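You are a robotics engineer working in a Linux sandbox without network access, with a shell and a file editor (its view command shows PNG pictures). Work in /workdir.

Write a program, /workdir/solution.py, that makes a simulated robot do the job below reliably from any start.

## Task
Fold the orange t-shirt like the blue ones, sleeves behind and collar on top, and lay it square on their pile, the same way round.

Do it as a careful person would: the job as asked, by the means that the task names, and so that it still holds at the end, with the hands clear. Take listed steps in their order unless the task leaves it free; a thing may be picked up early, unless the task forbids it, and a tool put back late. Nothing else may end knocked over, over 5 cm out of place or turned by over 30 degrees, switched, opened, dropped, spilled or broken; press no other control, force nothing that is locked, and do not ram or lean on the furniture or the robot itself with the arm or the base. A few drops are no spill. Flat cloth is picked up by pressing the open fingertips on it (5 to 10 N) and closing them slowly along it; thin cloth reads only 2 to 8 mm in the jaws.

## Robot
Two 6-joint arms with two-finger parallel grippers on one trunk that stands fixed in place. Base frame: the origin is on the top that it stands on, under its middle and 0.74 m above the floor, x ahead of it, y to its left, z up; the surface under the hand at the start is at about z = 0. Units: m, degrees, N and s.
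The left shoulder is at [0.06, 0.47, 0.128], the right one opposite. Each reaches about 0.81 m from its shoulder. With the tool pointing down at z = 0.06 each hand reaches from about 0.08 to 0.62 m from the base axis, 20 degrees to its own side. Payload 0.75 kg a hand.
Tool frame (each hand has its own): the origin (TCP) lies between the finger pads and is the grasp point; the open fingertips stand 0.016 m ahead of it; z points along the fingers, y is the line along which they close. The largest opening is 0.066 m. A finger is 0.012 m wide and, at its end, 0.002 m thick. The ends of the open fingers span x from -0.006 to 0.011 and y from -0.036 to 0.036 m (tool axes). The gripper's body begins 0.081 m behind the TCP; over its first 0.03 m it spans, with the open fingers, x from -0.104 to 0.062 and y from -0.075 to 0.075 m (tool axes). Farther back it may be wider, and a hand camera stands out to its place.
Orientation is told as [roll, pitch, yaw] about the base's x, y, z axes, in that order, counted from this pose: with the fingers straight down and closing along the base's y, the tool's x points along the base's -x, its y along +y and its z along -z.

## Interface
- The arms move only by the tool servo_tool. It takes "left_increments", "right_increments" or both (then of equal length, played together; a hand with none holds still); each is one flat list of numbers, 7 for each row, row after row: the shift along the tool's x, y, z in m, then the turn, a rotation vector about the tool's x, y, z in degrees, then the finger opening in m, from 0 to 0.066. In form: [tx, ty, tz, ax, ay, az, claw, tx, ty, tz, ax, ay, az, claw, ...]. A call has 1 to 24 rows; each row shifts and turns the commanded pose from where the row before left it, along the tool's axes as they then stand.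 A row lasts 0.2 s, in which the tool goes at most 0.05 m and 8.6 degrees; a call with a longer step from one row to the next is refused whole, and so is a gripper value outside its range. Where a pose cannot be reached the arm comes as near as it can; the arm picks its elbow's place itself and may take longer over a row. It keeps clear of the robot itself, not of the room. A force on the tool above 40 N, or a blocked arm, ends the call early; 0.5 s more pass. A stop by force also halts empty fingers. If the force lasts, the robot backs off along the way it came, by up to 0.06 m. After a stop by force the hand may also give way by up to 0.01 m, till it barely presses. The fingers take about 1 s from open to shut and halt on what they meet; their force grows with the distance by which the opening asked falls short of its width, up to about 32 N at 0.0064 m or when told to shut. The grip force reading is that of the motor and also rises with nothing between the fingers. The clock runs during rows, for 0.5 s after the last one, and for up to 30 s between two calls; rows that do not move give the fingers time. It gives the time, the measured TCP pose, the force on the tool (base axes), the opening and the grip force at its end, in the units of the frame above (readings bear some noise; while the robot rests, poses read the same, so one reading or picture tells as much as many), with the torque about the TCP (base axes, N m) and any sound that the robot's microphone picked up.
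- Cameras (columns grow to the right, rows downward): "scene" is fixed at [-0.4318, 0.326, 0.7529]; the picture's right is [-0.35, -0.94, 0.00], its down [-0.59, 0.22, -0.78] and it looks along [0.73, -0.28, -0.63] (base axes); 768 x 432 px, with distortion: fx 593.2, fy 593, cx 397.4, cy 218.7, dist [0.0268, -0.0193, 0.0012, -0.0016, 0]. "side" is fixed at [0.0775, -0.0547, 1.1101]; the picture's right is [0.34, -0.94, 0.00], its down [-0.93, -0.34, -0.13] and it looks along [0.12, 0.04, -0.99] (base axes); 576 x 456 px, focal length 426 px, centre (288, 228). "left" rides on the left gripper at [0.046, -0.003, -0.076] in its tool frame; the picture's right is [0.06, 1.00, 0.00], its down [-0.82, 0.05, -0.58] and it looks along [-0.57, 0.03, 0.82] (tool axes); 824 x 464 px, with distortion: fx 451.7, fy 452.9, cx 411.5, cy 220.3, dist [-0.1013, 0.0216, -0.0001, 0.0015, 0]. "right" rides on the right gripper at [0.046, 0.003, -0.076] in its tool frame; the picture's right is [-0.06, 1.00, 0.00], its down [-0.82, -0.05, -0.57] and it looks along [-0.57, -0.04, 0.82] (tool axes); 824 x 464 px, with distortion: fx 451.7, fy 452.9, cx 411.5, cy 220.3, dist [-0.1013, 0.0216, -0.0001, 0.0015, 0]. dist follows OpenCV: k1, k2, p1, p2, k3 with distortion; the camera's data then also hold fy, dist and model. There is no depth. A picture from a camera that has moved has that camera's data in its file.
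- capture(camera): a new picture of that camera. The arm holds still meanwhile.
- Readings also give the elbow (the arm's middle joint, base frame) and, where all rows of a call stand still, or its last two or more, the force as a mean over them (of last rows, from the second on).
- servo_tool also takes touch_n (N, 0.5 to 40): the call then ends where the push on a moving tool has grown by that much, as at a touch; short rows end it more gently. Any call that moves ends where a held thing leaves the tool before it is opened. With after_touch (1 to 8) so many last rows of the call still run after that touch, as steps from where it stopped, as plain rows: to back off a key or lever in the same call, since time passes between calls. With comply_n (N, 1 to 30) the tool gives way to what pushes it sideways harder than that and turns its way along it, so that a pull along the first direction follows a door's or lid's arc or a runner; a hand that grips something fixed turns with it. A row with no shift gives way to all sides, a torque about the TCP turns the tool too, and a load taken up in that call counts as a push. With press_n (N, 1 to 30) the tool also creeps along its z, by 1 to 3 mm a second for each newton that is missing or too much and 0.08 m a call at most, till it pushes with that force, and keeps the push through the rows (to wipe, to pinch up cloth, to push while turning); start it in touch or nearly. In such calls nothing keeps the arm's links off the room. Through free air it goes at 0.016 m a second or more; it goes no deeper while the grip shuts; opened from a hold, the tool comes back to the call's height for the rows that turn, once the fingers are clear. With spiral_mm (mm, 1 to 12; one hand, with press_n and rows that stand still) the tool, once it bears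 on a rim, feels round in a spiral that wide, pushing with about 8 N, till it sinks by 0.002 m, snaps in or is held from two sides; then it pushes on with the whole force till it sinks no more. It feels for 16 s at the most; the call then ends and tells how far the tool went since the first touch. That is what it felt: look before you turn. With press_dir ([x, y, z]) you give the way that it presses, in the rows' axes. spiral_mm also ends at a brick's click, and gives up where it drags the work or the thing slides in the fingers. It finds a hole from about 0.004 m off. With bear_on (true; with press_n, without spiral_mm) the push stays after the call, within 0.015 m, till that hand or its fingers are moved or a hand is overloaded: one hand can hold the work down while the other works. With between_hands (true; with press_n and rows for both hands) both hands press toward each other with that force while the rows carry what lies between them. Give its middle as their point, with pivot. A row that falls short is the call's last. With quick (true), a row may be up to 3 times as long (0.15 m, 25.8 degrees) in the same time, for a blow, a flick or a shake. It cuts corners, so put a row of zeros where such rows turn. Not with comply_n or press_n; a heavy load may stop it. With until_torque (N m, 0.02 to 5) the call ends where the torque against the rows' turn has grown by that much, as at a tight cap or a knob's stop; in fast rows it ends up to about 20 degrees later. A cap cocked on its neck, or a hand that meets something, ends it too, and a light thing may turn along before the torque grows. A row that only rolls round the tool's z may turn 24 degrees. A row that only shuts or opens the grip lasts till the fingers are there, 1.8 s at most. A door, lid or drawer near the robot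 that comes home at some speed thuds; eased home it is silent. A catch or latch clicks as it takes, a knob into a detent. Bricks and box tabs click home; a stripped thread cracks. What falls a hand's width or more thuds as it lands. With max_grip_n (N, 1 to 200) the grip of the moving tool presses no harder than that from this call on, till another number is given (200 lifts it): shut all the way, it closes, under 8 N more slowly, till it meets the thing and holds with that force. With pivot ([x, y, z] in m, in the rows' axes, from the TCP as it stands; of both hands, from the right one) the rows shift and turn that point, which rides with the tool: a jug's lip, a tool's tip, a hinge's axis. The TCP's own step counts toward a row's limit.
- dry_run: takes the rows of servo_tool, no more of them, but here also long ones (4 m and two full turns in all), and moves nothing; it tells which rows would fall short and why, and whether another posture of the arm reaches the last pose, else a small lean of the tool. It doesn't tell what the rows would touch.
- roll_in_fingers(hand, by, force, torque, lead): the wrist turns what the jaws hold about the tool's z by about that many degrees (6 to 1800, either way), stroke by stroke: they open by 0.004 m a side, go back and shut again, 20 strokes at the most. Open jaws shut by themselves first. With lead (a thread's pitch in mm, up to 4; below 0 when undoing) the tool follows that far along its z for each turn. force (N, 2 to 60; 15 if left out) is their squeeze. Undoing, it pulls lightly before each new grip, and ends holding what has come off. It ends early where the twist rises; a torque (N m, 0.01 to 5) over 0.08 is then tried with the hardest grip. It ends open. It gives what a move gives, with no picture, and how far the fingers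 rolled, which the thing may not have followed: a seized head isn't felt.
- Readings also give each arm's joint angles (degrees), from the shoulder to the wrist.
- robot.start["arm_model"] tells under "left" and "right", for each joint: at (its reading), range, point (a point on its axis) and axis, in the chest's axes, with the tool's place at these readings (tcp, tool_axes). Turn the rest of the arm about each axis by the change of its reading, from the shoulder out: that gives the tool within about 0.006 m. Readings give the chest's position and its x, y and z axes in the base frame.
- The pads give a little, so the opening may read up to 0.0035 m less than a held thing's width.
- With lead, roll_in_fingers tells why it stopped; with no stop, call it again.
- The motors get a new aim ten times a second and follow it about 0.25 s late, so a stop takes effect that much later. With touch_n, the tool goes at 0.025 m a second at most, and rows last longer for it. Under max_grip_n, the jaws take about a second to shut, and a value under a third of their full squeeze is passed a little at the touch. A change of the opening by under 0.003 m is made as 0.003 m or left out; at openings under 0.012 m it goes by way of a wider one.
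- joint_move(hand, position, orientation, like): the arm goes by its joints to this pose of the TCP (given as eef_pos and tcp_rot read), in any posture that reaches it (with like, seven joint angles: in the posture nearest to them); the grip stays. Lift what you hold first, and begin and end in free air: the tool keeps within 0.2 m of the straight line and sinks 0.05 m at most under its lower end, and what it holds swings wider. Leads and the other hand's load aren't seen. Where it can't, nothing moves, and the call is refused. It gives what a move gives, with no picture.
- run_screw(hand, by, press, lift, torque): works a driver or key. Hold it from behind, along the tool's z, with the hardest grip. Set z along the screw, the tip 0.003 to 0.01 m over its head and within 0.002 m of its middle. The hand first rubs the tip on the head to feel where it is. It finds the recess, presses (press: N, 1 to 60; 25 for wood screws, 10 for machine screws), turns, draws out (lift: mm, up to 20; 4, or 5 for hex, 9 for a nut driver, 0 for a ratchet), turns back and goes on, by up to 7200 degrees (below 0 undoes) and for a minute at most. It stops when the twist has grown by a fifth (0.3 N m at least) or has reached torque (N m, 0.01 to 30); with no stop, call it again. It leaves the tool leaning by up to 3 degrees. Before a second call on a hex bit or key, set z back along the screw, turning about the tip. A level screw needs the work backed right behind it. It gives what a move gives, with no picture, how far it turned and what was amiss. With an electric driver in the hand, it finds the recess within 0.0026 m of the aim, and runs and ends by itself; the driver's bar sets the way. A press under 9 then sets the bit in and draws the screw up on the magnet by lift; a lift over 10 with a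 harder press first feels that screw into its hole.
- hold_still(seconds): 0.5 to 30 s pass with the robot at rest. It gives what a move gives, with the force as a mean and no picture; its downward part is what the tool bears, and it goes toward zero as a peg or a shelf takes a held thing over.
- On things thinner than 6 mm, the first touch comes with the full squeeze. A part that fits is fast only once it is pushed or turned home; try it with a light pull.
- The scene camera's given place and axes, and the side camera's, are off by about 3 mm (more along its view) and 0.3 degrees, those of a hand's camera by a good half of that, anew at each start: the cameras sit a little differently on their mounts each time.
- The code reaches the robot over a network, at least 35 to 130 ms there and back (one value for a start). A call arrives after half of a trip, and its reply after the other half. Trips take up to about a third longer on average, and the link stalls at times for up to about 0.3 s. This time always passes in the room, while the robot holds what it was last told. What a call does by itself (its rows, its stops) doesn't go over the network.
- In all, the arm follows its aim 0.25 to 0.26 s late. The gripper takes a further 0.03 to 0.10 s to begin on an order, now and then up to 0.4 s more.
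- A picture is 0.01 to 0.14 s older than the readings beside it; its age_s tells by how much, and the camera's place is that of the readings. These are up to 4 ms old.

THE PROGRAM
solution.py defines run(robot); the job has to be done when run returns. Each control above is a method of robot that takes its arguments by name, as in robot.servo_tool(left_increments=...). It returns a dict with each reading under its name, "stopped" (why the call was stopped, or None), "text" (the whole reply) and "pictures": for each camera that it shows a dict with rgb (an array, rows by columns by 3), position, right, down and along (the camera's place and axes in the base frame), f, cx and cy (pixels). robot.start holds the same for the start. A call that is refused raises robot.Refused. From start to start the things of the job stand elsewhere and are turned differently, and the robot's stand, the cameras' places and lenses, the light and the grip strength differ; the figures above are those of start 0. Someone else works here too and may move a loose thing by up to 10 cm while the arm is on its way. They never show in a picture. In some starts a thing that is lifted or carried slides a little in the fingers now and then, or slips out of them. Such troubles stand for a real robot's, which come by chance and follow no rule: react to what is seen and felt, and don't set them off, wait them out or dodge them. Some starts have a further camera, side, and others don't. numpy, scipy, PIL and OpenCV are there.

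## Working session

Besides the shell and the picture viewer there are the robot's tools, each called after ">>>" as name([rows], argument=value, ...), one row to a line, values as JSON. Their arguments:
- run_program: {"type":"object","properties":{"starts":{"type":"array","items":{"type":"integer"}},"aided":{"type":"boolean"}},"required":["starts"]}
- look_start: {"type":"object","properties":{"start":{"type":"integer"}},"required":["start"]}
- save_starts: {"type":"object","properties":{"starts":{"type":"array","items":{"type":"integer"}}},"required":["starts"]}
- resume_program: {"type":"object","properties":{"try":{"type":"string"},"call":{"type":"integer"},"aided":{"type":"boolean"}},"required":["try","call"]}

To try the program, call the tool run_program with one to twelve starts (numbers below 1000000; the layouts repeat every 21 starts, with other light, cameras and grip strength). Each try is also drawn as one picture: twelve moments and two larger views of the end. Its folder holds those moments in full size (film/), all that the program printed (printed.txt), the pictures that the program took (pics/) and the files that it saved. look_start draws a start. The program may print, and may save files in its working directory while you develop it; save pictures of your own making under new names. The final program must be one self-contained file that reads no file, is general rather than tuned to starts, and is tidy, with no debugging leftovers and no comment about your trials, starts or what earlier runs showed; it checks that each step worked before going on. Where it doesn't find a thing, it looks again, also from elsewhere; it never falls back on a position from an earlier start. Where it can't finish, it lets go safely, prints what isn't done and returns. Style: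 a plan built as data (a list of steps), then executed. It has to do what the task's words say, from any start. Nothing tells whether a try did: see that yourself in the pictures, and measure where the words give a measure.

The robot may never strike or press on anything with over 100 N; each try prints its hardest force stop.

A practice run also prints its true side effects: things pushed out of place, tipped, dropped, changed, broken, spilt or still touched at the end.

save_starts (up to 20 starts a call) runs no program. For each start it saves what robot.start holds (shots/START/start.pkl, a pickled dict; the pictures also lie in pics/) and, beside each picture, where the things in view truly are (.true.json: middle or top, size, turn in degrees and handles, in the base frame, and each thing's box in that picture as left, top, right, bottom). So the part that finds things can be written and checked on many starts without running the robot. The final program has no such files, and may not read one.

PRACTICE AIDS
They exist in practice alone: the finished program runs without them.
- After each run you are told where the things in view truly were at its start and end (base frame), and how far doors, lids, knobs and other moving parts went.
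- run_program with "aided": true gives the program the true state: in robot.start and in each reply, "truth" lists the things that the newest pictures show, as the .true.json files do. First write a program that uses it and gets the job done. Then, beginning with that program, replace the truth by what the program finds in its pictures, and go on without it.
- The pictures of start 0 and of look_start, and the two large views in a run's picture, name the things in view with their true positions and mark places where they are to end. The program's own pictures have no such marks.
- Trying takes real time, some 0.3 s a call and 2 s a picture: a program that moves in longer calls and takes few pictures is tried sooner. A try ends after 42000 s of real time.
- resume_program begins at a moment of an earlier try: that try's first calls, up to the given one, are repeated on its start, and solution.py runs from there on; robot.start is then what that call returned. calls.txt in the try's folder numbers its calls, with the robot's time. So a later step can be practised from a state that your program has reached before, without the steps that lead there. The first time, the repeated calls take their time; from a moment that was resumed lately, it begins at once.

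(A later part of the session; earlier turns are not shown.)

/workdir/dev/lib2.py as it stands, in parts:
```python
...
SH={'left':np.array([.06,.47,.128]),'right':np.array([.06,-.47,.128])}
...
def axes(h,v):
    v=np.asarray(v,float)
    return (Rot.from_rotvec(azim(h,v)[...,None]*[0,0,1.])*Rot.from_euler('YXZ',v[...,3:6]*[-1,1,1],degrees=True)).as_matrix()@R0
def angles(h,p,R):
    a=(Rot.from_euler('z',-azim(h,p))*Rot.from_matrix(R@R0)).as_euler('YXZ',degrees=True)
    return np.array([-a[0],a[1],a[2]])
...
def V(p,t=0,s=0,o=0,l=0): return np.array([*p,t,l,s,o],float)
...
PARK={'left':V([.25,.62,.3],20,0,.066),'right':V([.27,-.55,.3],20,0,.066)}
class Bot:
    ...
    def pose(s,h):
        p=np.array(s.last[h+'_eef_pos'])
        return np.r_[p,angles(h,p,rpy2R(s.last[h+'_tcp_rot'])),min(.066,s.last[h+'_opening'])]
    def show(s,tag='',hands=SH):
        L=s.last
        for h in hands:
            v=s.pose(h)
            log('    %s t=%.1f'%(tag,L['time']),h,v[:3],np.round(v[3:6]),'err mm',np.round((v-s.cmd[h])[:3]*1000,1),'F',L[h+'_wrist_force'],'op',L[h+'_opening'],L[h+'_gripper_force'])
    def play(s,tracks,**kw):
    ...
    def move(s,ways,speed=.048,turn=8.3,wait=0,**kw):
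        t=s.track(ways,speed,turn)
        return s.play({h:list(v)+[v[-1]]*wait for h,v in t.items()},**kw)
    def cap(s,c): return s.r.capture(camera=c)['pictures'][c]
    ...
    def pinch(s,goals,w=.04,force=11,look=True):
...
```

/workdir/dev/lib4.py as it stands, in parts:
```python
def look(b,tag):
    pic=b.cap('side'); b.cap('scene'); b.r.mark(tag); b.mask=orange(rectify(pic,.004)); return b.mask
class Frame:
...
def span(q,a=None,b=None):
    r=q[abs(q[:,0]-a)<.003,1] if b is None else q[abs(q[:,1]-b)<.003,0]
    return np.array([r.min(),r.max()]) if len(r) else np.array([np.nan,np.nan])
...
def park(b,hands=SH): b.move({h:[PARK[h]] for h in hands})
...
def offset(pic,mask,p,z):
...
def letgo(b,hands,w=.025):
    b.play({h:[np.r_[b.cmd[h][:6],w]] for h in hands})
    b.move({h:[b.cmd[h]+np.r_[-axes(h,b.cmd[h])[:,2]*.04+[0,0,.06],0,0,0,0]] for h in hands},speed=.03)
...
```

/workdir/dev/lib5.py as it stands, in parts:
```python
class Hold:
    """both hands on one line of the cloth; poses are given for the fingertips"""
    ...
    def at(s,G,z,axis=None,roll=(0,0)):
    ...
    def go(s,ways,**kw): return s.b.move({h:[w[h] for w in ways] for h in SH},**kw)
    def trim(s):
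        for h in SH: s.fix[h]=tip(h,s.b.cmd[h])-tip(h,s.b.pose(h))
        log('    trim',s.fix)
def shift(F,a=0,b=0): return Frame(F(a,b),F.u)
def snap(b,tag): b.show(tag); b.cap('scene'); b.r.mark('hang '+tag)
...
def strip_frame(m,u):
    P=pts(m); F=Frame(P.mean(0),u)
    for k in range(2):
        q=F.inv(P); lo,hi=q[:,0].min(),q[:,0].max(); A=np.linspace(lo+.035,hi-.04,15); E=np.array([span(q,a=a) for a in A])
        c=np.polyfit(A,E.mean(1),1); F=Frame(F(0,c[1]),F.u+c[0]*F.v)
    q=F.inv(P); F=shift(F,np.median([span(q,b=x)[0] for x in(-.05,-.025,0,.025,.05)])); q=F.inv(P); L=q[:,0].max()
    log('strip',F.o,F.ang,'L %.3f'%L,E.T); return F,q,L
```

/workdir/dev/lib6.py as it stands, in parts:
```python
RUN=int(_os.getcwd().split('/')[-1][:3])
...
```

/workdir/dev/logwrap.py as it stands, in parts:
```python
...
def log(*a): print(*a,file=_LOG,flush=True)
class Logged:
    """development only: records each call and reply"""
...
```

```bash
cd /workdir; python3 dev/film.py view/a.png 5 runs/022_start7; grep -v 'aim\|offset' runs/022_start7/log.txt | cut -c1-250
```

```text
#2 t=138.3 real=1 begin hem [[0.185, 0.273, 0.007], [0.199, -0.011, 0.008]] slv [[0.499, -0.128, 0.009], [0.489, 0.362, 0.005]] neck [0.562, 0.116, 0.002] open 0.82
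frame [0.191 0.129] -0.0806702210148518 width [[-0.143 -0.143 -0.153 -0.159 -0.161 -0.163]
 [ 0.143  0.143  0.145  0.147  0.147  0.201]] len [0.361 0.375 0.363 0.367 0.349]
    landed {'left': array([-4.534,  4.052]), 'right': array([ 0.025, -4.097])} 1
    shut t=152.5 left [0.534 0.017 0.021] [23. 20. 39.] err mm [ 3.8 -1.  10.8] F [-9.1, 10.2, 8.0] op 0.0047 3.9
    shut t=152.5 right [0.206 0.065 0.022] [  1.  -1. -74.] err mm [6.4 0.5 6.6] F [1.2, 5.3, 11.5] op 0.004 3.3
    lifted t=153.8 left [0.53  0.021 0.028] [21. 20. 39.] err mm [ -0.3   3.5 -12.6] F [-10.2, 10.7, -2.5] op 0.0028 32.8
    lifted t=153.8 right [0.204 0.058 0.029] [ -2.  -1. -74.] err mm [  4.3  -6.6 -13.4] F [-1.2, -8.8, -2.5] op 0.0019 33.2
D 0.33500510494965247
    trim {'left': array([-0.003,  0.005,  0.023]), 'right': array([-0.003, -0.005,  0.018])}
    short left 0.011
#21 t=169.6 real=167 strip1 hem [[0.134, 0.19, 0.002], [0.15, 0.096, 0.002]] slv [[0.495, 0.174, 0.016], [0.44, 0.064, 0.003]] neck [0.551, 0.136, 0.002] open 0.48
strip [0.132 0.157] -3.7051141816736037 L 0.429 [[-0.088 -0.083 -0.081 -0.082 -0.082 -0.081 -0.079 -0.077 -0.076 -0.076 -0.079 -0.083 -0.084 -0.084 -0.086]
 [ 0.088  0.084  0.081  0.079  0.074  0.08   0.084  0.085  0.085  0.084  0.084  0.083  0.081  0.079  0.076]]
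    landed {'left': array([-4.476,  3.475]), 'right': array([-1.149, -4.653])} 0
    shut t=178.9 left [0.543 0.185 0.022] [ 16. -26. -59.] err mm [5.6 0.8 7.9] F [5.1, -1.4, 6.9] op 0.0022 33.2
    shut t=178.9 right [0.515 0.066 0.027] [43. 20. 21.] err mm [ 4.4  4.2 15.5] F [2.8, 2.9, 9.6] op 0.0028 32.6
    lifted t=179.7 left [0.535 0.189 0.027] [ 13. -26. -59.] err mm [ -2.4   4.4 -15.4] F [-0.5, 0.5, -5.6] op 0.0022 33.4
    lifted t=179.7 right [0.51  0.059 0.028] [39. 20. 22.] err mm [ -1.3  -2.4 -18.8] F [-0.1, -0.5, -2.8] op 0.0028 33.4
    trim {'left': array([ 0.   , -0.003,  0.003]), 'right': array([-0.005, -0.002,  0.022])}
    up t=183.8 left [0.45  0.204 0.354] [ 17. -25. -55.] err mm [  5.1   0.  -12.7] F [0.4, -0.3, -5.8] op 0.0022 32.6
    up t=183.8 right [0.415 0.065 0.363] [56. 14. 16.] err mm [  5.7   4.5 -19.2] F [15.2, 15.4, 9.4] op 0.0028 33.2
#34 t=183.8 real=247 hang up hem [[0.322, 0.198, 0.002], [0.3, 0.121, 0.002]] slv [[0.479, -0.001, 0.212], [0.409, 0.251, 0.148]] neck [0.461, 0.142, 0.325] open 0.23
    back t=186.9 left [0.197 0.22  0.206] [ 25. -15. -29.] err mm [ 1.9  0.3 -2.1] F [5.4, -4.7, 2.8] op 0.0022 32.8
    back t=186.9 right [0.166 0.08  0.209] [43. -1.  0.] err mm [  4.2   1.5 -16.2] F [3.8, 13.7, 1.3] op 0.0028 32.8
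#36 t=186.9 real=266 hang back hem [[0.322, 0.198, 0.001], [0.3, 0.122, 0.002]] slv [[0.202, -0.004, 0.057], [0.21, 0.243, 0.001]] neck [0.203, 0.157, 0.179] open 0.31
hem at -0.12150337886291038
    half laid t=189.4 left [0.306 0.215 0.047] [ 15. -27. -41.] err mm [-4.9  2.5 -0.9] F [-7.5, 1.8, 1.6] op 0.0022 32.5
    half laid t=189.4 right [0.277 0.066 0.058] [41. 13.  1.] err mm [-0.2 -4.9 -7.6] F [-6.7, -8.5, 2.7] op 0.0028 33.5
#39 t=189.4 real=286 hang half laid hem [[0.322, 0.198, 0.001], [0.3, 0.122, 0.002]] slv [[0.236, 0.001, 0.001], [0.207, 0.247, 0.002]] neck [0.302, 0.148, 0.033] open 0.3
#44 t=196.9 real=308 package hem [[0.322, 0.198, 0.001], [0.3, 0.122, 0.002]] slv [[0.236, 0.001, 0.001], [0.207, 0.247, 0.001]] neck [0.301, 0.148, 0.034] open 0.3
strip [0.205 0.153] 1.999869563161027 L 0.199 [[-0.145 -0.144 -0.123 -0.116 -0.107 -0.1   -0.097 -0.096 -0.095 -0.096 -0.095 -0.094 -0.093 -0.092 -0.088]
 [ 0.144  0.145  0.146  0.143  0.14   0.138  0.132  0.121  0.102  0.089  0.084  0.099  0.1    0.098  0.094]]
    clamp left [  0.352   0.263   0.065  28.637 -32.143  45.745   0.052]
    clamp right [  0.36    0.051   0.065  37.4    20.697 -65.191   0.052]
    down t=204.0 left [0.353 0.266 0.03 ] [ 29. -32.  45.] err mm [2.6 2.1 7.4] F [-4.8, 5.0, 15.6] op 0.0521 0.1
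    down t=204.0 right [0.367 0.058 0.034] [ 37.  20. -64.] err mm [ 0.5 -0.4  0.6] F [-2.6, -0.4, 5.8] op 0.0508 0.2
  !! #51 servo_tool: stopped in row 5 (left hand): the force on the tool passed its limit at 42 N (the readings are from after the stop); the commanded pose is now the measured one
    slid t=205.3 left [0.357 0.261 0.031] [ 28. -32.  45.] err mm [0. 0. 0.] F [2.8, -0.1, 3.2] op 0.0524 0.1
    slid t=205.3 right [0.375 0.069 0.034] [ 37.  21. -65.] err mm [0. 0. 0.] F [10.4, 13.1, -0.8] op 0.0505 0.1
    in by {'left': np.float64(-0.015182769423708373), 'right': np.float64(-0.004787245454024125)} {'left': np.float64(0.0008468567694735717), 'right': np.float64(0.004255410957404292)}
    slid t=205.3 left [0.357 0.261 0.031] [ 28. -32.  45.] err mm [0. 0. 0.] F [2.8, -0.1, 3.2] op 0.0524 0.1
    slid t=205.3 right [0.375 0.069 0.034] [ 37.  21. -65.] err mm [0. 0. 0.] F [10.4, 13.1, -0.8] op 0.0505 0.1
#54 t=205.3 real=331 hang slid hem [[0.322, 0.198, 0.001], [0.3, 0.122, 0.002]] slv [[0.236, 0.001, 0.001], [0.207, 0.247, 0.001]] neck [0.301, 0.148, 0.034] open 0.3
    shut t=206.9 left [0.357 0.261 0.03 ] [ 29. -32.  45.] err mm [ 0.3  0.2 -0.6] F [5.7, -1.1, -2.5] op 0.0 24.8
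    shut t=206.9 right [0.374 0.066 0.03 ] [ 36.  20. -65.] err mm [-1.2 -3.4 -4.5] F [6.6, 7.4, -0.6] op 0.0034 32.6
    lifted t=207.9 left [0.352 0.263 0.044] [ 28. -32.  45.] err mm [-4.5  1.5 -6.1] F [-0.7, 0.1, -7.0] op 0.0 24.9
    lifted t=207.9 right [0.372 0.063 0.036] [ 35.  20. -64.] err mm [ -3.3  -6.1 -13.4] F [3.5, 4.1, -6.7] op 0.0034 33.2
    package t=210.4 left [0.22  0.267 0.239] [ 36. -22.  63.] err mm [-1.2  3.  -6.2] F [0.7, 1.5, -6.0] op 0.0 24.8
    package t=210.4 right [0.242 0.048 0.232] [ 38.  13. -74.] err mm [ -0.7  -4.1 -13.3] F [0.8, 0.0, -6.4] op 0.0034 32.9
#58 t=210.4 real=364 hang package hem [[0.225, 0.011, 0.027], [0.251, 0.037, 0.124]] slv [[0.247, -0.016, 0.001], [0.209, 0.227, 0.001]] neck [0.099, 0.116, 0.003] open 0.32
    trim {'left': array([-0.002, -0.003,  0.011]), 'right': array([ 0.003,  0.003, -0.002])}
    over t=214.1 left [ 0.069 -0.102  0.223] [ 46.  21. 107.] err mm [  1.7   2.4 -10.5] F [3.3, 11.4, -3.3] op 0.0 24.7
    over t=214.1 right [ 0.174 -0.286  0.241] [ 13.  18. -34.] err mm [-2.9 -3.5  2.4] F [3.2, 5.8, 3.8] op 0.0034 32.7
#60 t=214.1 real=391 hang over hem [[0.149, -0.198, 0.043], [0.192, -0.296, 0.139]] slv [[0.17, -0.313, 0.001], [0.158, -0.009, 0.001]] neck [0.074, -0.125, 0.005] open 0.31
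    end t=217.0 left [ 0.21  -0.032  0.09 ] [42.  8. 98.] err mm [0.8 0.9 0.4] F [-1.2, 0.3, 2.2] op 0.0 24.7
    end t=217.0 right [ 0.318 -0.21   0.081] [ 13.  34. -23.] err mm [-6.7 -3.1  3.9] F [-9.1, -3.8, 1.2] op 0.0034 32.8
#62 t=217.0 real=413 hang end hem [[0.15, -0.199, 0.044], [0.269, -0.234, 0.002]] slv [[0.175, -0.313, 0.002], [0.157, -0.012, 0.001]] neck [0.071, -0.126, 0.005] open 0.36
#67 t=223.3 real=427 done hem [[0.15, -0.198, 0.044], [0.239, -0.26, 0.002]] slv [[0.174, -0.313, 0.003], [0.157, -0.012, 0.001]] neck [0.071, -0.126, 0.005] open 0.36
```

View /workdir/view/a.png

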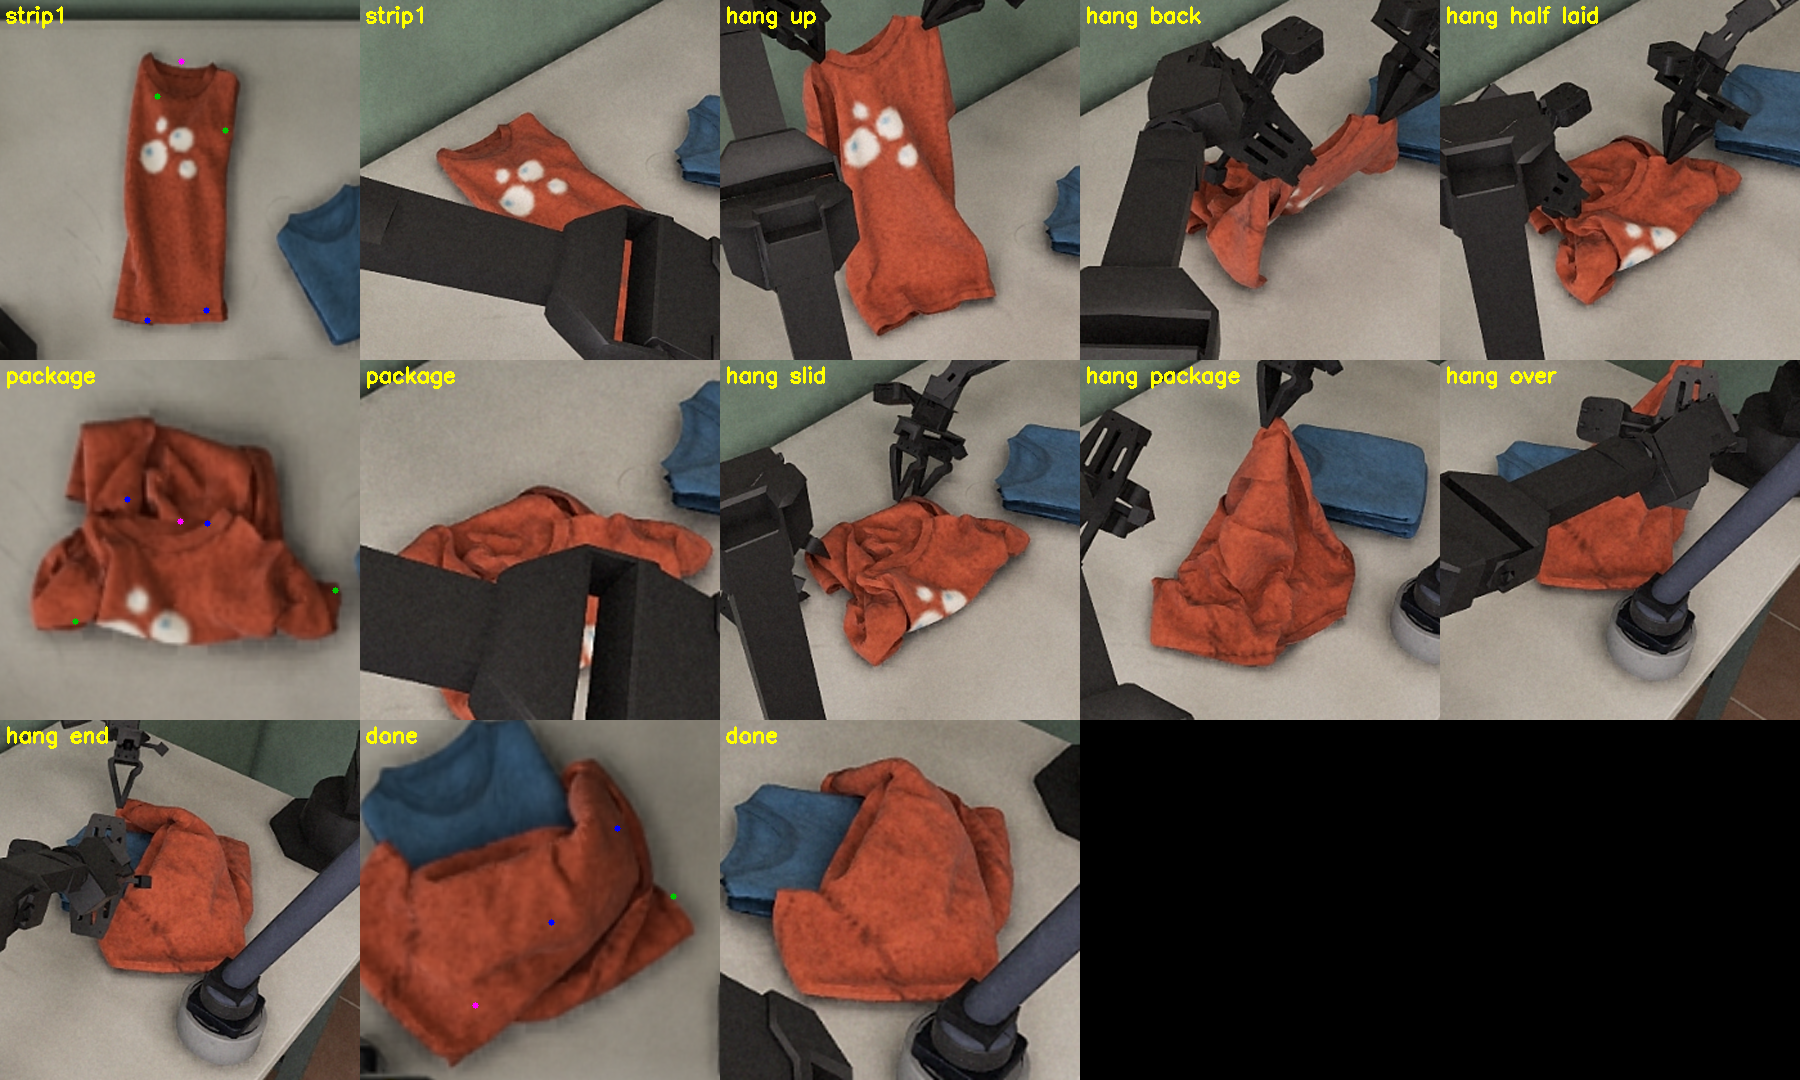

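```bash
cd /workdir
cat > dev/e23.py <<'E'
def straddle(s,goals,t=18,w=.06,force=10):
    """goals: hand -> (edge point, inward direction); one fingertip stands outside the edge"""
    near={}; aim={}; up={}
    def low(h,v): R=axes(h,v); return v[:3]+R@[.0025,up[h]*-(w/2+.001),.016]
    for h,(p,n,t) in goals.items():
        n=np.r_[n,0]; a=np.radians(t); z=np.sin(a)*n-[0,0,np.cos(a)]; y=np.cos(a)*n+[0,0,np.sin(a)]
        c=[(angles(h,p,np.c_[np.cross(y*sg,z),y*sg,z]),sg) for sg in(1,-1)]; ang,up[h]=min(c,key=lambda x:abs(x[0][2]))
        g=np.r_[p,0,ang,w]; q=np.r_[p-n[:2]*.006,.045]
        for k in range(3): g[:3]+=q-low(h,g); g[3:6]=angles(h,g[:3],np.c_[np.cross(y*up[h],z),y*up[h],z])
        near[h]=g; aim[h]=q[:2]; log('    straddle',h,g)
    s.move({h:[np.r_[g[:2],max(.1,min(.18,s.cmd[h][2])),g[3:]],g] for h,g in near.items()})
    for h in near: aim[h]=aim[h]+offset(s.cap(h),s.mask,goals[h][0],.012)
    for k in range(3):
        e={h:aim[h]-low(h,s.pose(h))[:2] for h in near}
        if max(np.linalg.norm(v) for v in e.values())<.0025: break
        s.play({h:[s.cmd[h]+np.r_[e[h],-.005,0,0,0,0]] for h in near})
    s.move({h:[s.cmd[h]-[0,0,low(h,s.pose(h))[2]+.003,0,0,0,0]] for h in near},speed=.015)
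    for k in range(5):
        step={}
        for h in near:
            F=s.last[h+'_wrist_force'][2]; r=np.hypot(*(s.cmd[h][:2]-SH[h][:2]))
            if F<force-2.5: step[h]=[s.cmd[h]-[0,0,np.clip((force-F)*r*r/280+.001,.003,.012),0,0,0,0]]
        if not step: break
        s.play(step)
    s.show('down',near); snap(s,'down')
    s.play({h:[np.r_[s.cmd[h][:6],0]] for h in near},max_grip_n=30); s.show('shut',near)
    s.play({h:[np.r_[s.cmd[h][:2],s.pose(h)[2]+.02,s.cmd[h][3:]]] for h in near}); s.show('lifted',near)
def run(robot):
    robot=Logged(robot); robot.pile={'centre':[.232,-.139,.03],'yaw':-62.}; b=Bot(robot); b.cmd={h:b.pose(h) for h in SH}
    b.move({'left':[V([.25,.62,.3],20,0,.066)]},turn=6)
    m=look(b,'begin'); F,q,L=strip_frame(m,(1,.12)); a=.125; e=span(q,a=a)
    if RUN%2: pinch(b,{'left':(F(a,e[1]-.028),-F.v,.06,25),'right':(F(a,e[0]+.028),F.v,.06,33)},force=13)
    else: straddle(b,{'left':(F(a,e[1]),-F.v,20),'right':(F(a,e[0]),F.v,25)})
    H=Hold(b,F,.025)
    H.go([H.at(H.F,.1)],speed=.03,wait=1); snap(b,'low')
    H.go([H.at(H.F,.2)],speed=.03,wait=2); snap(b,'high')
    H.go([H.at(shift(H.F,.0),.13),H.at(shift(H.F,.08),.025)],speed=.03,wait=1); snap(b,'down')
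    letgo(b,SH,.03); park(b); look(b,'package')
E
cd dev; cat logwrap.py lib2.py lib4.py lib5.py lib6.py e23.py > ../solution.py; cd ..; for k in 998 999; do python3 dev/fake.py runs/020_start7 43 $k; grep -v '!!' /tmp/${k}_start0/log.txt | cut -c1-150 | grep 'straddle\|shut\|short'; done
```

```text
    straddle left [  0.3     0.279   0.071  14.551 -13.873  47.27    0.06 ]
    straddle right [  0.323   0.091   0.073  21.543  12.998 -60.329   0.06 ]
    shut t=213.6 left [0.3   0.279 0.023] [ 15. -14.  47.] err mm [0. 0. 0.] F [0, 0, 12.0] op 0.003 30
    shut t=213.6 right [0.325 0.113 0.025] [ 22.  13. -60.] err mm [ 0. -0.  0.] F [0, 0, 12.0] op 0.003 30
    shut t=214.0 left [0.299 0.273 0.013] [ 19. -17. -40.] err mm [0. 0. 0.] F [0, 0, 12.0] op 0.003 30
    shut t=214.0 right [0.315 0.119 0.012] [29. 16. 27.] err mm [ 0.  0. -0.] F [0, 0, 12.0] op 0.003 30
```

>>> resume_program(try="020_start7", call=43, aided=true)

```text
start 7: the program ran to its end; ended at 102 s after 25 calls; force stops 0; side effects: none; picture: runs/023_start7/film.png
truly, at the start (base frame, m): orange t-shirt middle [0.158, 0.177, 0.028], its own corners (two of the hem, then the upper outer ends) [[0.121, 0.141, 0.002], [0.133, 0.201, 0.002], [0.092, 0.215, 0.01], [0.183, 0.112, 0.001]], the middle of its top edge [0.214, 0.205, 0.015], 20% lying open; shallow washing basket middle [0.48, 0.65, 0.03], turned -90.0 degrees; folded blue t-shirt middle [0.24, -0.138, 0.031], turned -64.0 degrees; folded blue t-shirt middle [0.237, -0.138, 0.01], turned -66.0 degrees
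truly, at the end (base frame, m): orange t-shirt middle [0.481, -0.025, 0.023], its own corners (two of the hem, then the upper outer ends) [[0.356, -0.005, 0.006], [0.456, -0.019, 0.026], [0.483, 0.106, 0.005], [0.499, -0.066, 0.003]], the middle of its top edge [0.539, 0.015, 0.004], 22% lying open; shallow washing basket middle [0.48, 0.65, 0.03], turned -90.0 degrees
```

>>> resume_program(try="020_start7", call=43, aided=true)

```text
start 7: the program ran to its end; ended at 106 s after 25 calls; force stops 1, the hardest at 70 N; side effects: none; picture: runs/024_start7/film.png
truly, at the start (base frame, m): orange t-shirt middle [0.158, 0.177, 0.028], its own corners (two of the hem, then the upper outer ends) [[0.121, 0.141, 0.002], [0.133, 0.201, 0.002], [0.092, 0.215, 0.01], [0.183, 0.112, 0.001]], the middle of its top edge [0.214, 0.205, 0.015], 20% lying open; shallow washing basket middle [0.48, 0.65, 0.03], turned -90.0 degrees; folded blue t-shirt middle [0.24, -0.138, 0.031], turned -64.0 degrees; folded blue t-shirt middle [0.237, -0.138, 0.01], turned -66.0 degrees
truly, at the end (base frame, m): orange t-shirt middle [0.492, -0.002, 0.024], its own corners (two of the hem, then the upper outer ends) [[0.357, 0.044, 0.003], [0.477, 0.02, 0.023], [0.524, 0.106, 0.006], [0.535, -0.064, 0.001]], the middle of its top edge [0.55, 0.021, 0.003], 27% lying open; shallow washing basket middle [0.48, 0.65, 0.03], turned -90.0 degrees
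```

```bash
cd /workdir; sed -n '79,84p;118,128p' runs/020_start7/calls.txt | cut -c1-150; wc -l runs/020_start7/calls.txt; grep '!!\|shut' runs/024_start7/log.txt | cut -c1-220
```

```text
79 136.2 s capture
80 138.2 s servo_tool
81 138.3 s capture
82 138.3 s capture
83 138.4 s capture
84 142.9 s servo_tool
118 193.4 s capture
119 195.5 s servo_tool
120 197.1 s servo_tool
121 203.3 s servo_tool
122 204.7 s servo_tool
123 204.8 s capture
124 204.8 s capture
125 209.9 s servo_tool
126 209.9 s capture
127 210.0 s capture
128 210.9 s servo_tool
146 runs/020_start7/calls.txt
    shut t=88.7 left [0.5   0.026 0.03 ] [19. -8. 65.] err mm [ 8.5 -0.3  7. ] F [3.0, -2.6, 5.6] op 0.0047 33.0
    shut t=88.7 right [ 0.497 -0.062  0.023] [ 14.  23. -29.] err mm [ 2.1  7.3 17. ] F [-9.7, -7.7, 4.1] op 0.0037 32.5
  !! #19 servo_tool: stopped in row 8 (right hand): the force on the tool passed its limit at 70 N (the readings are from after the stop); the commanded pose is now the measured one
```

```bash
cd /workdir; sed -i 's/a=.125; e=span(q,a=a)/a=.125; e=span(q,a=a); assert e[1]-e[0]>.18/' dev/e23.py; cd dev; cat logwrap.py lib2.py lib4.py lib5.py lib6.py e23.py > ../solution.py
```

```text
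(no output)
```

>>> resume_program(try="020_start7", call=124, aided=true)

```text
start 7: the program ran to its end; ended at 235 s after 25 calls; force stops 0; side effects: none; picture: runs/025_start7/film.png
truly, at the start (base frame, m): orange t-shirt middle [0.158, 0.177, 0.028], its own corners (two of the hem, then the upper outer ends) [[0.121, 0.141, 0.002], [0.133, 0.201, 0.002], [0.092, 0.215, 0.01], [0.183, 0.112, 0.001]], the middle of its top edge [0.214, 0.205, 0.015], 20% lying open; shallow washing basket middle [0.48, 0.65, 0.03], turned -90.0 degrees; folded blue t-shirt middle [0.24, -0.138, 0.031], turned -64.0 degrees; folded blue t-shirt middle [0.237, -0.138, 0.01], turned -66.0 degrees
truly, at the end (base frame, m): orange t-shirt middle [0.36, 0.207, 0.021], its own corners (two of the hem, then the upper outer ends) [[0.364, 0.245, 0.007], [0.356, 0.181, 0.016], [0.39, 0.152, 0.011], [0.384, 0.195, 0.011]], the middle of its top edge [0.397, 0.196, 0.002], 21% lying open; shallow washing basket middle [0.48, 0.65, 0.03], turned -90.0 degrees
```

>>> resume_program(try="020_start7", call=124, aided=true)

```text
start 7: the program ran to its end; ended at 236 s after 24 calls; force stops 0; side effects: none; picture: runs/026_start7/film.png
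truly, at the start (base frame, m): orange t-shirt middle [0.158, 0.177, 0.028], its own corners (two of the hem, then the upper outer ends) [[0.121, 0.141, 0.002], [0.133, 0.201, 0.002], [0.092, 0.215, 0.01], [0.183, 0.112, 0.001]], the middle of its top edge [0.214, 0.205, 0.015], 20% lying open; shallow washing basket middle [0.48, 0.65, 0.03], turned -90.0 degrees; folded blue t-shirt middle [0.24, -0.138, 0.031], turned -64.0 degrees; folded blue t-shirt middle [0.237, -0.138, 0.01], turned -66.0 degrees
truly, at the end (base frame, m): orange t-shirt middle [0.349, 0.222, 0.02], its own corners (two of the hem, then the upper outer ends) [[0.392, 0.259, 0.002], [0.344, 0.293, 0.002], [0.35, 0.131, 0.001], [0.378, 0.25, 0.001]], the middle of its top edge [0.477, 0.233, 0.002], 32% lying open; shallow washing basket middle [0.48, 0.65, 0.03], turned -90.0 degrees
```

```bash
cd /workdir; python3 dev/film.py view/a.png 6 runs/025_start7 runs/026_start7; grep -v 'aim\|offset' runs/02[56]_start7/log.txt | cut -c24-250 | grep -v '^   *\(low\|high\|down\) '
```

```text
:#3 t=207.0 real=339 begin hem [[0.342, 0.216, 0.002], [0.339, 0.162, 0.002]] slv [[0.366, 0.151, 0.003], [0.356, 0.18, 0.003]] neck [0.427, 0.218, 0.005] open 0.33
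:strip [0.187 0.171] 7.260750413473544 L 0.248 [[-0.092 -0.096 -0.102 -0.103 -0.105 -0.106 -0.108 -0.112 -0.113 -0.113 -0.112 -0.11  -0.109 -0.108 -0.104]
: [ 0.1    0.097  0.1    0.101  0.101  0.104  0.108  0.11   0.111  0.112  0.112  0.111  0.111  0.11   0.108]]
:    landed {'left': array([-7.256,  5.476]), 'right': array([-4.041, -8.218])} 1
:    shut t=221.2 left [0.316 0.256 0.022] [ 19. -16. -41.] err mm [6.3 7.2 3.6] F [-1.8, 2.0, 12.6] op 0.0065 26.0
:    shut t=221.2 right [0.328 0.114 0.027] [30. 16. 28.] err mm [17.7 -0.9 15. ] F [-1.5, -1.4, 10.2] op 0.0077 12.1
:    lifted t=222.1 left [0.307 0.262 0.031] [ 16. -16. -41.] err mm [ -3.2  13.  -11.3] F [-1.3, 1.5, -6.3] op 0.0059 24.0
:    lifted t=222.1 right [0.322 0.106 0.028] [27. 17. 29.] err mm [ 12.   -9.  -18.8] F [0.3, -0.4, -2.0] op 0.0071 11.0
:    low t=223.6 left [0.301 0.283 0.104] [ 16. -17. -43.] err mm [ -3.7   7.7 -11.2] F [-0.3, -1.4, -7.4] op 0.0056 23.8
:    low t=223.6 right [0.326 0.09  0.089] [26. 17. 30.] err mm [  2.3  -3.2 -26.1] F [1.0, 2.5, -5.3] op 0.0071 10.7
:#16 t=223.6 real=507 hang low hem [[0.316, 0.235, 0.053], [0.327, 0.175, 0.042]] slv [[0.332, 0.144, 0.047], [0.334, 0.191, 0.042]] neck [0.368, 0.207, 0.008] open 0.2
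:    high t=225.7 left [0.306 0.281 0.204] [ 16. -17. -43.] err mm [  0.4   6.2 -11.7] F [0.0, -0.1, -5.6] op 0.0056 24.2
:    high t=225.7 right [0.329 0.091 0.207] [27. 17. 30.] err mm [ 5.6 -2.  -7.9] F [-12.8, -19.1, -7.6] op 0.0071 10.6
:#18 t=225.7 real=529 hang high hem [[0.327, 0.239, 0.145], [0.34, 0.186, 0.124]] slv [[0.335, 0.142, 0.161], [0.345, 0.188, 0.148]] neck [0.371, 0.201, 0.111] open 0.16
:    down t=228.1 left [0.38  0.292 0.035] [ 14. -19. -52.] err mm [-4.8  6.9 -5.1] F [-7.8, 0.0, 3.2] op 0.0056 24.0
:    down t=228.1 right [0.405 0.1   0.035] [25. 19. 35.] err mm [ 2.  -2.9 -4.8] F [-15.6, -17.5, 0.7] op 0.0071 10.3
:#20 t=228.1 real=555 hang down hem [[0.364, 0.244, 0.004], [0.357, 0.181, 0.015]] slv [[0.39, 0.15, 0.01], [0.386, 0.195, 0.01]] neck [0.398, 0.197, 0.002] open 0.19
:#25 t=235.2 real=583 package hem [[0.364, 0.245, 0.007], [0.356, 0.181, 0.016]] slv [[0.39, 0.152, 0.011], [0.384, 0.195, 0.011]] neck [0.397, 0.196, 0.002] open 0.21
:#3 t=207.0 real=4 begin hem [[0.342, 0.216, 0.002], [0.339, 0.162, 0.002]] slv [[0.366, 0.151, 0.003], [0.356, 0.18, 0.003]] neck [0.427, 0.218, 0.005] open 0.33
:strip [0.185 0.171] 7.223248170855163 L 0.249 [[-0.093 -0.096 -0.102 -0.101 -0.105 -0.106 -0.108 -0.112 -0.113 -0.112 -0.112 -0.111 -0.109 -0.106 -0.104]
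: [ 0.099  0.097  0.1    0.101  0.101  0.103  0.108  0.11   0.111  0.112  0.112  0.111  0.111  0.11   0.108]]
:    straddle left [  0.3     0.279   0.071  14.613 -13.807  47.532   0.06 ]
:    straddle right [  0.324   0.091   0.073  21.492  13.086 -60.099   0.06 ]
:    down t=215.1 left [0.307 0.269 0.026] [ 14. -13.  46.] err mm [3.1 9.2 1.1] F [-1.0, 1.7, 13.7] op 0.0601 0.1
:    down t=215.1 right [0.328 0.101 0.032] [ 21.  12. -59.] err mm [13.6 -6.2  0.1] F [1.9, 3.5, 7.7] op 0.0608 0.3
:    down t=215.1 left [0.307 0.269 0.026] [ 14. -13.  46.] err mm [3.1 9.2 1.1] F [-1.0, 1.7, 13.7] op 0.0601 0.1
:    down t=215.1 right [0.328 0.101 0.032] [ 21.  12. -59.] err mm [13.6 -6.2  0.1] F [1.9, 3.5, 7.7] op 0.0608 0.3
:#11 t=215.1 real=26 hang down hem [[0.342, 0.216, 0.001], [0.339, 0.162, 0.002]] slv [[0.366, 0.15, 0.002], [0.356, 0.18, 0.003]] neck [0.427, 0.218, 0.004] open 0.33
:    shut t=217.4 left [0.307 0.267 0.024] [ 14. -13.  47.] err mm [ 3.3  7.  -0.7] F [2.6, -1.6, 6.5] op 0.0074 29.1
:    shut t=217.4 right [0.327 0.101 0.026] [ 20.  13. -59.] err mm [12.3 -5.8 -6.1] F [5.8, 10.6, 3.2] op 0.0028 32.9
:    lifted t=218.1 left [0.301 0.271 0.034] [ 12. -13.  46.] err mm [ -2.4  11.1 -10. ] F [0.8, -0.3, -6.7] op 0.0074 27.7
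:    lifted t=218.1 right [0.323 0.099 0.027] [ 19.  13. -59.] err mm [  8.6  -7.6 -18.3] F [-2.1, -4.3, -3.4] op 0.0028 32.5
:    low t=219.7 left [0.294 0.283 0.106] [ 13. -14.  45.] err mm [-5.4 -0.  -8.7] F [0.8, -8.8, -7.8] op 0.0074 28.5
:    low t=219.7 right [0.316 0.092 0.094] [ 19.  14. -59.] err mm [ -9.    6.2 -20.1] F [-1.0, 6.7, -5.9] op 0.0031 32.9
:#15 t=219.7 real=79 hang low hem [[0.333, 0.283, 0.041], [0.332, 0.235, 0.006]] slv [[0.328, 0.146, 0.011], [0.342, 0.255, 0.017]] neck [0.391, 0.234, 0.041] open 0.28
:    high t=221.7 left [0.297 0.282 0.205] [ 12. -14.  45.] err mm [ -2.3  -1.2 -10.1] F [1.1, -5.0, -6.4] op 0.0074 28.1
:    high t=221.7 right [0.316 0.093 0.196] [ 24.  13. -59.] err mm [ -7.9   7.6 -18.6] F [-4.9, 0.1, -5.9] op 0.0028 33.3
:#17 t=221.7 real=99 hang high hem [[0.337, 0.287, 0.139], [0.324, 0.291, 0.08]] slv [[0.325, 0.122, 0.095], [0.336, 0.268, 0.107]] neck [0.392, 0.233, 0.137] open 0.25
:    down t=224.1 left [0.372 0.293 0.037] [ 11. -16.  36.] err mm [-6.9 -0.9 -3.4] F [-7.6, -4.0, 2.5] op 0.0074 28.0
:    down t=224.1 right [0.392 0.103 0.037] [ 23.  16. -53.] err mm [-11.7   6.7  -2.6] F [-15.3, -14.0, 0.4] op 0.0028 33.2
:#19 t=224.1 real=125 hang down hem [[0.393, 0.262, 0.001], [0.348, 0.297, 0.001]] slv [[0.347, 0.131, 0.001], [0.379, 0.255, 0.001]] neck [0.469, 0.231, 0.002] open 0.3
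:#24 t=235.9 real=184 package hem [[0.392, 0.259, 0.002], [0.344, 0.293, 0.002]] slv [[0.35, 0.131, 0.001], [0.378, 0.25, 0.001]] neck [0.477, 0.233, 0.002] open 0.32
```

View /workdir/view/a.png

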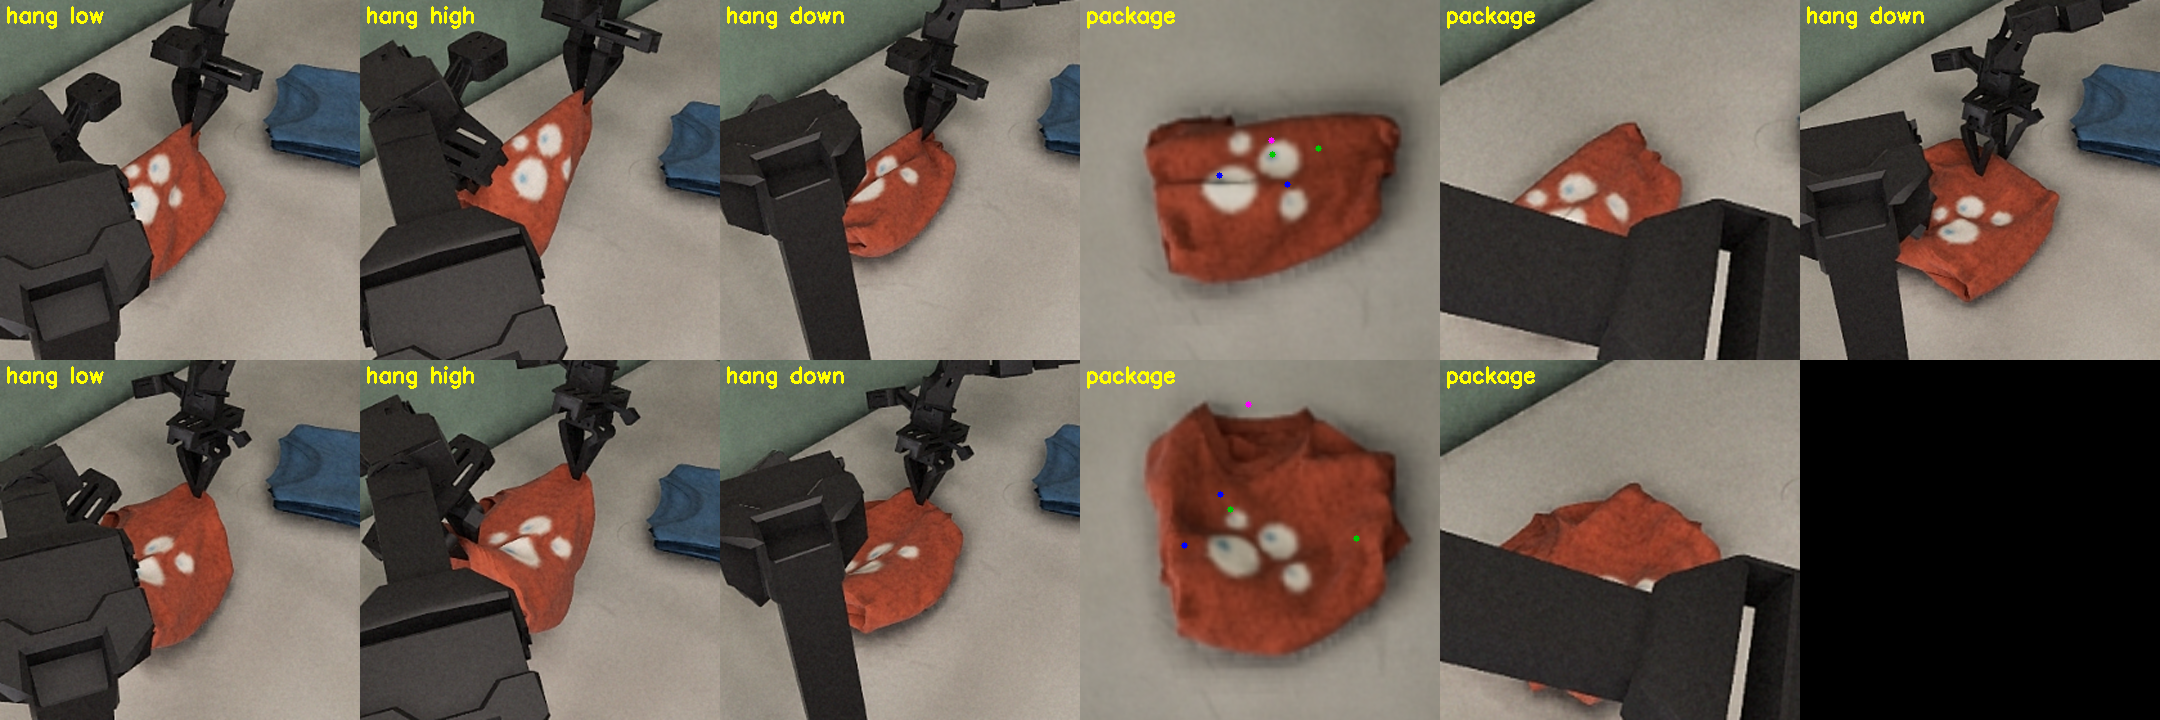

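```bash
cd /workdir
sed -n '101,105p' runs/018_start7/calls.txt
cat > dev/e24.py <<'E'
def tuck(b,m,u,top,h,far,drag,tag):
    F,q,L=strip_frame(m,u); low=L-top; e=span(q,a=low); assert e[1]-e[0]>.16
    pinch(b,{'left':(F(low,e[1]-.02),-F.v,.036,30),'right':(F(low,e[0]+.02),F.v,.036,33)})
    H=Hold(b,F,.006); G=H.F
    H.go([H.at(shift(G,far*.5),h*.5),H.at(shift(G,far),h-.025)],speed=.03); H.trim()
    H.go([H.at(shift(G,far),h)],speed=.03); snap(b,'tent')
    H.go([H.at(shift(G,far-drag*.35),h-.01),H.at(shift(G,far-drag*.8),h*.5,G.v,(-10,-10)),H.at(shift(G,far-drag),.022,G.v,(-20,-20))],speed=.03)
    letgo(b,SH,.02); park(b); return look(b,tag)
def carry(robot,b,m,u):
    F,q,L=strip_frame(m,u); a=min(L-.045,.405-L); e=span(q,a=a); log('a',a); assert e[1]-e[0]>.16
    pinch(b,{'left':(F(a,e[1]-.024),-F.v,.06,25),'right':(F(a,e[0]+.024),F.v,.06,38)},force=13)
    H=Hold(b,F,.006); P=Frame(robot.pile['centre'],robot.pile['yaw']+90); h=a-.008
    H.go([H.at(shift(H.F,-.05),.11),H.at(shift(H.F,-.13),h+.085)],speed=.03,wait=1); snap(b,'package')
    r=(-15,-15)
    H.go([H.at(shift(P,-.115),h+.075,P.u,r)],speed=.035,wait=2); H.trim(); snap(b,'over')
    H.go([H.at(shift(P,-.115),h+.042,P.u,r),H.at(shift(P,-.115+h*.7),.042+h*.3+.03,P.u,r),H.at(shift(P,.115-(L-a)),.042+.022,P.u,r)],speed=.025); snap(b,'end')
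    letgo(b,SH,.04); park(b); look(b,'done')
def run(robot):
    robot=Logged(robot); robot.pile={'centre':[.232,-.139,.03],'yaw':-62.}; b=Bot(robot); b.cmd={h:PARK[h].copy() for h in SH}
    m=look(b,'begin'); u=(1,.08)
    if RUN%2: m=tuck(b,m,u,.226,.165,.06,.26,'package')
    else:
        m=tuck(b,m,u,.345,.115,.1,.13,'package1')
        m=tuck(b,m,u,.226,.12,.0,.17,'package')
    carry(robot,b,m,u)
E
cd dev; cat logwrap.py lib2.py lib4.py lib5.py lib6.py e24.py > ../solution.py; cd ..; for k in 998 999; do python3 dev/fake.py runs/018_start7 22 $k; grep -v '!!' /tmp/${k}_start0/log.txt | cut -c1-150 | grep 'shut\|short\| tent '; done
```

```text
101 166.9 s servo_tool
102 167.0 s capture
103 167.0 s capture
104 172.0 s servo_tool
105 172.1 s capture
    shut t=174.5 left [0.232 0.24  0.012] [ 27. -15. -27.] err mm [-1.4 -5.4  0.7] F [0, 0, 12.0] op 0.003 30
    shut t=174.5 right [0.248 0.069 0.012] [32. 12. 19.] err mm [-1.9  5.7  3.6] F [0, 0, 12.0] op 0.003 30
    tent t=177.6 left [0.331 0.252 0.13 ] [ 23. -21. -40.] err mm [-1.7 -4.4  0.9] F [0, 0, 0] op 0.003 30
    tent t=177.6 right [0.347 0.074 0.13 ] [30. 16. 27.] err mm [-2.4  4.6  4.1] F [0, 0, 0] op 0.003 30
#14 t=177.6 real=0 hang tent hem [[0.174, 0.144, 0.006], [0.152, 0.125, 0.002]] slv [[0.473, 0.232, 0.017], [0.483, 0.142, 0.001]] neck [0.563, 0.194,
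    shut t=193.8 left [0.35  0.254 0.012] [ 22. -22. -43.] err mm [-1.3 -5.6  0.9] F [0, 0, 12.0] op 0.003 30
    shut t=193.8 right [0.365 0.083 0.012] [29. 17. 28.] err mm [-1.9  5.9  4.2] F [0, 0, 12.0] op 0.003 30
    tent t=196.5 left [0.35  0.257 0.135] [ 22. -22. -42.] err mm [-1.7 -4.4  0.9] F [0, 0, 0] op 0.003 30
    tent t=196.5 right [0.365 0.079 0.135] [30. 17. 28.] err mm [-2.4  4.5  4.2] F [0, 0, 0] op 0.003 30
#32 t=196.5 real=0 hang tent hem [[0.174, 0.144, 0.006], [0.152, 0.125, 0.002]] slv [[0.473, 0.232, 0.017], [0.483, 0.142, 0.001]] neck [0.563, 0.194,
    shut t=174.5 left [0.35  0.254 0.012] [ 22. -22. -43.] err mm [-1.3 -5.6  0.9] F [0, 0, 12.0] op 0.003 30
    shut t=174.5 right [0.365 0.083 0.012] [29. 17. 28.] err mm [-1.9  5.9  4.2] F [0, 0, 12.0] op 0.003 30
    short right 0.001
    short right 0.001
    tent t=177.6 left [0.409 0.262 0.18 ] [ 20. -24. -48.] err mm [-1.9 -4.   1. ] F [0, 0, 0] op 0.003 30
    tent t=177.6 right [0.424 0.083 0.179] [34. 19. 31.] err mm [-2.6  4.2  4.5] F [0, 0, 0] op 0.003 30
#14 t=177.6 real=0 hang tent hem [[0.174, 0.144, 0.006], [0.152, 0.125, 0.002]] slv [[0.473, 0.232, 0.017], [0.483, 0.142, 0.001]] neck [0.563, 0.194,Traceback (most recent call last):
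  File "/workdir/dev/fake.py", line 26, in <module>
    D="/tmp/%s_start0"%(sys.argv[3] if len(sys.argv)>3 else "999"); os.makedirs(D,exist_ok=True); f=Fake('/workdir/'+sys.argv[1],int(sys.argv[2])); os.chdir(D); sys.path.insert(0,'/workdir'); import solution; solution.run(f)
                                                                                                                                                                                                                 ~~~~~~~~~~~~^^^
  File "/workdir/solution.py", line 416, in run
    carry(robot,b,m,u)
    ~~~~~^^^^^^^^^^^^^
  File "/workdir/solution.py", line 401, in carry
    F,q,L=strip_frame(m,u); a=min(L-.045,.405-L); e=span(q,a=a); log('a',a); assert e[1]-e[0]>.16
                                                                                    ^^^^^^^^^^^^^
AssertionError
Traceback (most recent call last):
  File "/workdir/dev/fake.py", line 26, in <module>
    D="/tmp/%s_start0"%(sys.argv[3] if len(sys.argv)>3 else "999"); os.makedirs(D,exist_ok=True); f=Fake('/workdir/'+sys.argv[1],int(sys.argv[2])); os.chdir(D); sys.path.insert(0,'/workdir'); import solution; solution.run(f)
                                                                                                                                                                                                                 ~~~~~~~~~~~~^^^
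  File "/workdir/solution.py", line 416, in run
    carry(robot,b,m,u)
    ~~~~~^^^^^^^^^^^^^
  File "/workdir/solution.py", line 401, in carry
    F,q,L=strip_frame(m,u); a=min(L-.045,.405-L); e=span(q,a=a); log('a',a); assert e[1]-e[0]>.16
                                                                                    ^^^^^^^^^^^^^
AssertionError
```

>>> resume_program(try="018_start7", call=103, aided=true)

```text
start 7: the program ran to its end; ended at 227 s after 42 calls; force stops 0; side effects: none; picture: runs/027_start7/film.png
truly, at the start (base frame, m): orange t-shirt middle [0.158, 0.177, 0.028], its own corners (two of the hem, then the upper outer ends) [[0.121, 0.141, 0.002], [0.133, 0.201, 0.002], [0.092, 0.215, 0.01], [0.183, 0.112, 0.001]], the middle of its top edge [0.214, 0.205, 0.015], 20% lying open; shallow washing basket middle [0.48, 0.65, 0.03], turned -90.0 degrees; folded blue t-shirt middle [0.24, -0.138, 0.031], turned -64.0 degrees; folded blue t-shirt middle [0.237, -0.138, 0.01], turned -66.0 degrees
truly, at the end (base frame, m): orange t-shirt middle [0.204, -0.118, 0.051], its own corners (two of the hem, then the upper outer ends) [[0.173, -0.018, 0.011], [0.212, -0.025, 0.021], [0.242, -0.164, 0.05], [0.151, -0.077, 0.059]], the middle of its top edge [0.324, -0.088, 0.043], 36% lying open; shallow washing basket middle [0.48, 0.65, 0.03], turned -90.0 degrees
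```

>>> resume_program(try="018_start7", call=103, aided=true)

```text
start 7: the program ran to its end; ended at 254 s after 61 calls; force stops 0; side effects: none; picture: runs/028_start7/film.png
truly, at the start (base frame, m): orange t-shirt middle [0.158, 0.177, 0.028], its own corners (two of the hem, then the upper outer ends) [[0.121, 0.141, 0.002], [0.133, 0.201, 0.002], [0.092, 0.215, 0.01], [0.183, 0.112, 0.001]], the middle of its top edge [0.214, 0.205, 0.015], 20% lying open; shallow washing basket middle [0.48, 0.65, 0.03], turned -90.0 degrees; folded blue t-shirt middle [0.24, -0.138, 0.031], turned -64.0 degrees; folded blue t-shirt middle [0.237, -0.138, 0.01], turned -66.0 degrees
truly, at the end (base frame, m): orange t-shirt middle [0.196, -0.106, 0.047], its own corners (two of the hem, then the upper outer ends) [[0.121, 0.029, 0.002], [0.196, -0.004, 0.005], [0.249, -0.24, 0.002], [0.177, -0.111, 0.051]], the middle of its top edge [0.326, -0.093, 0.043], 38% lying open; shallow washing basket middle [0.48, 0.65, 0.03], turned -90.0 degrees
```

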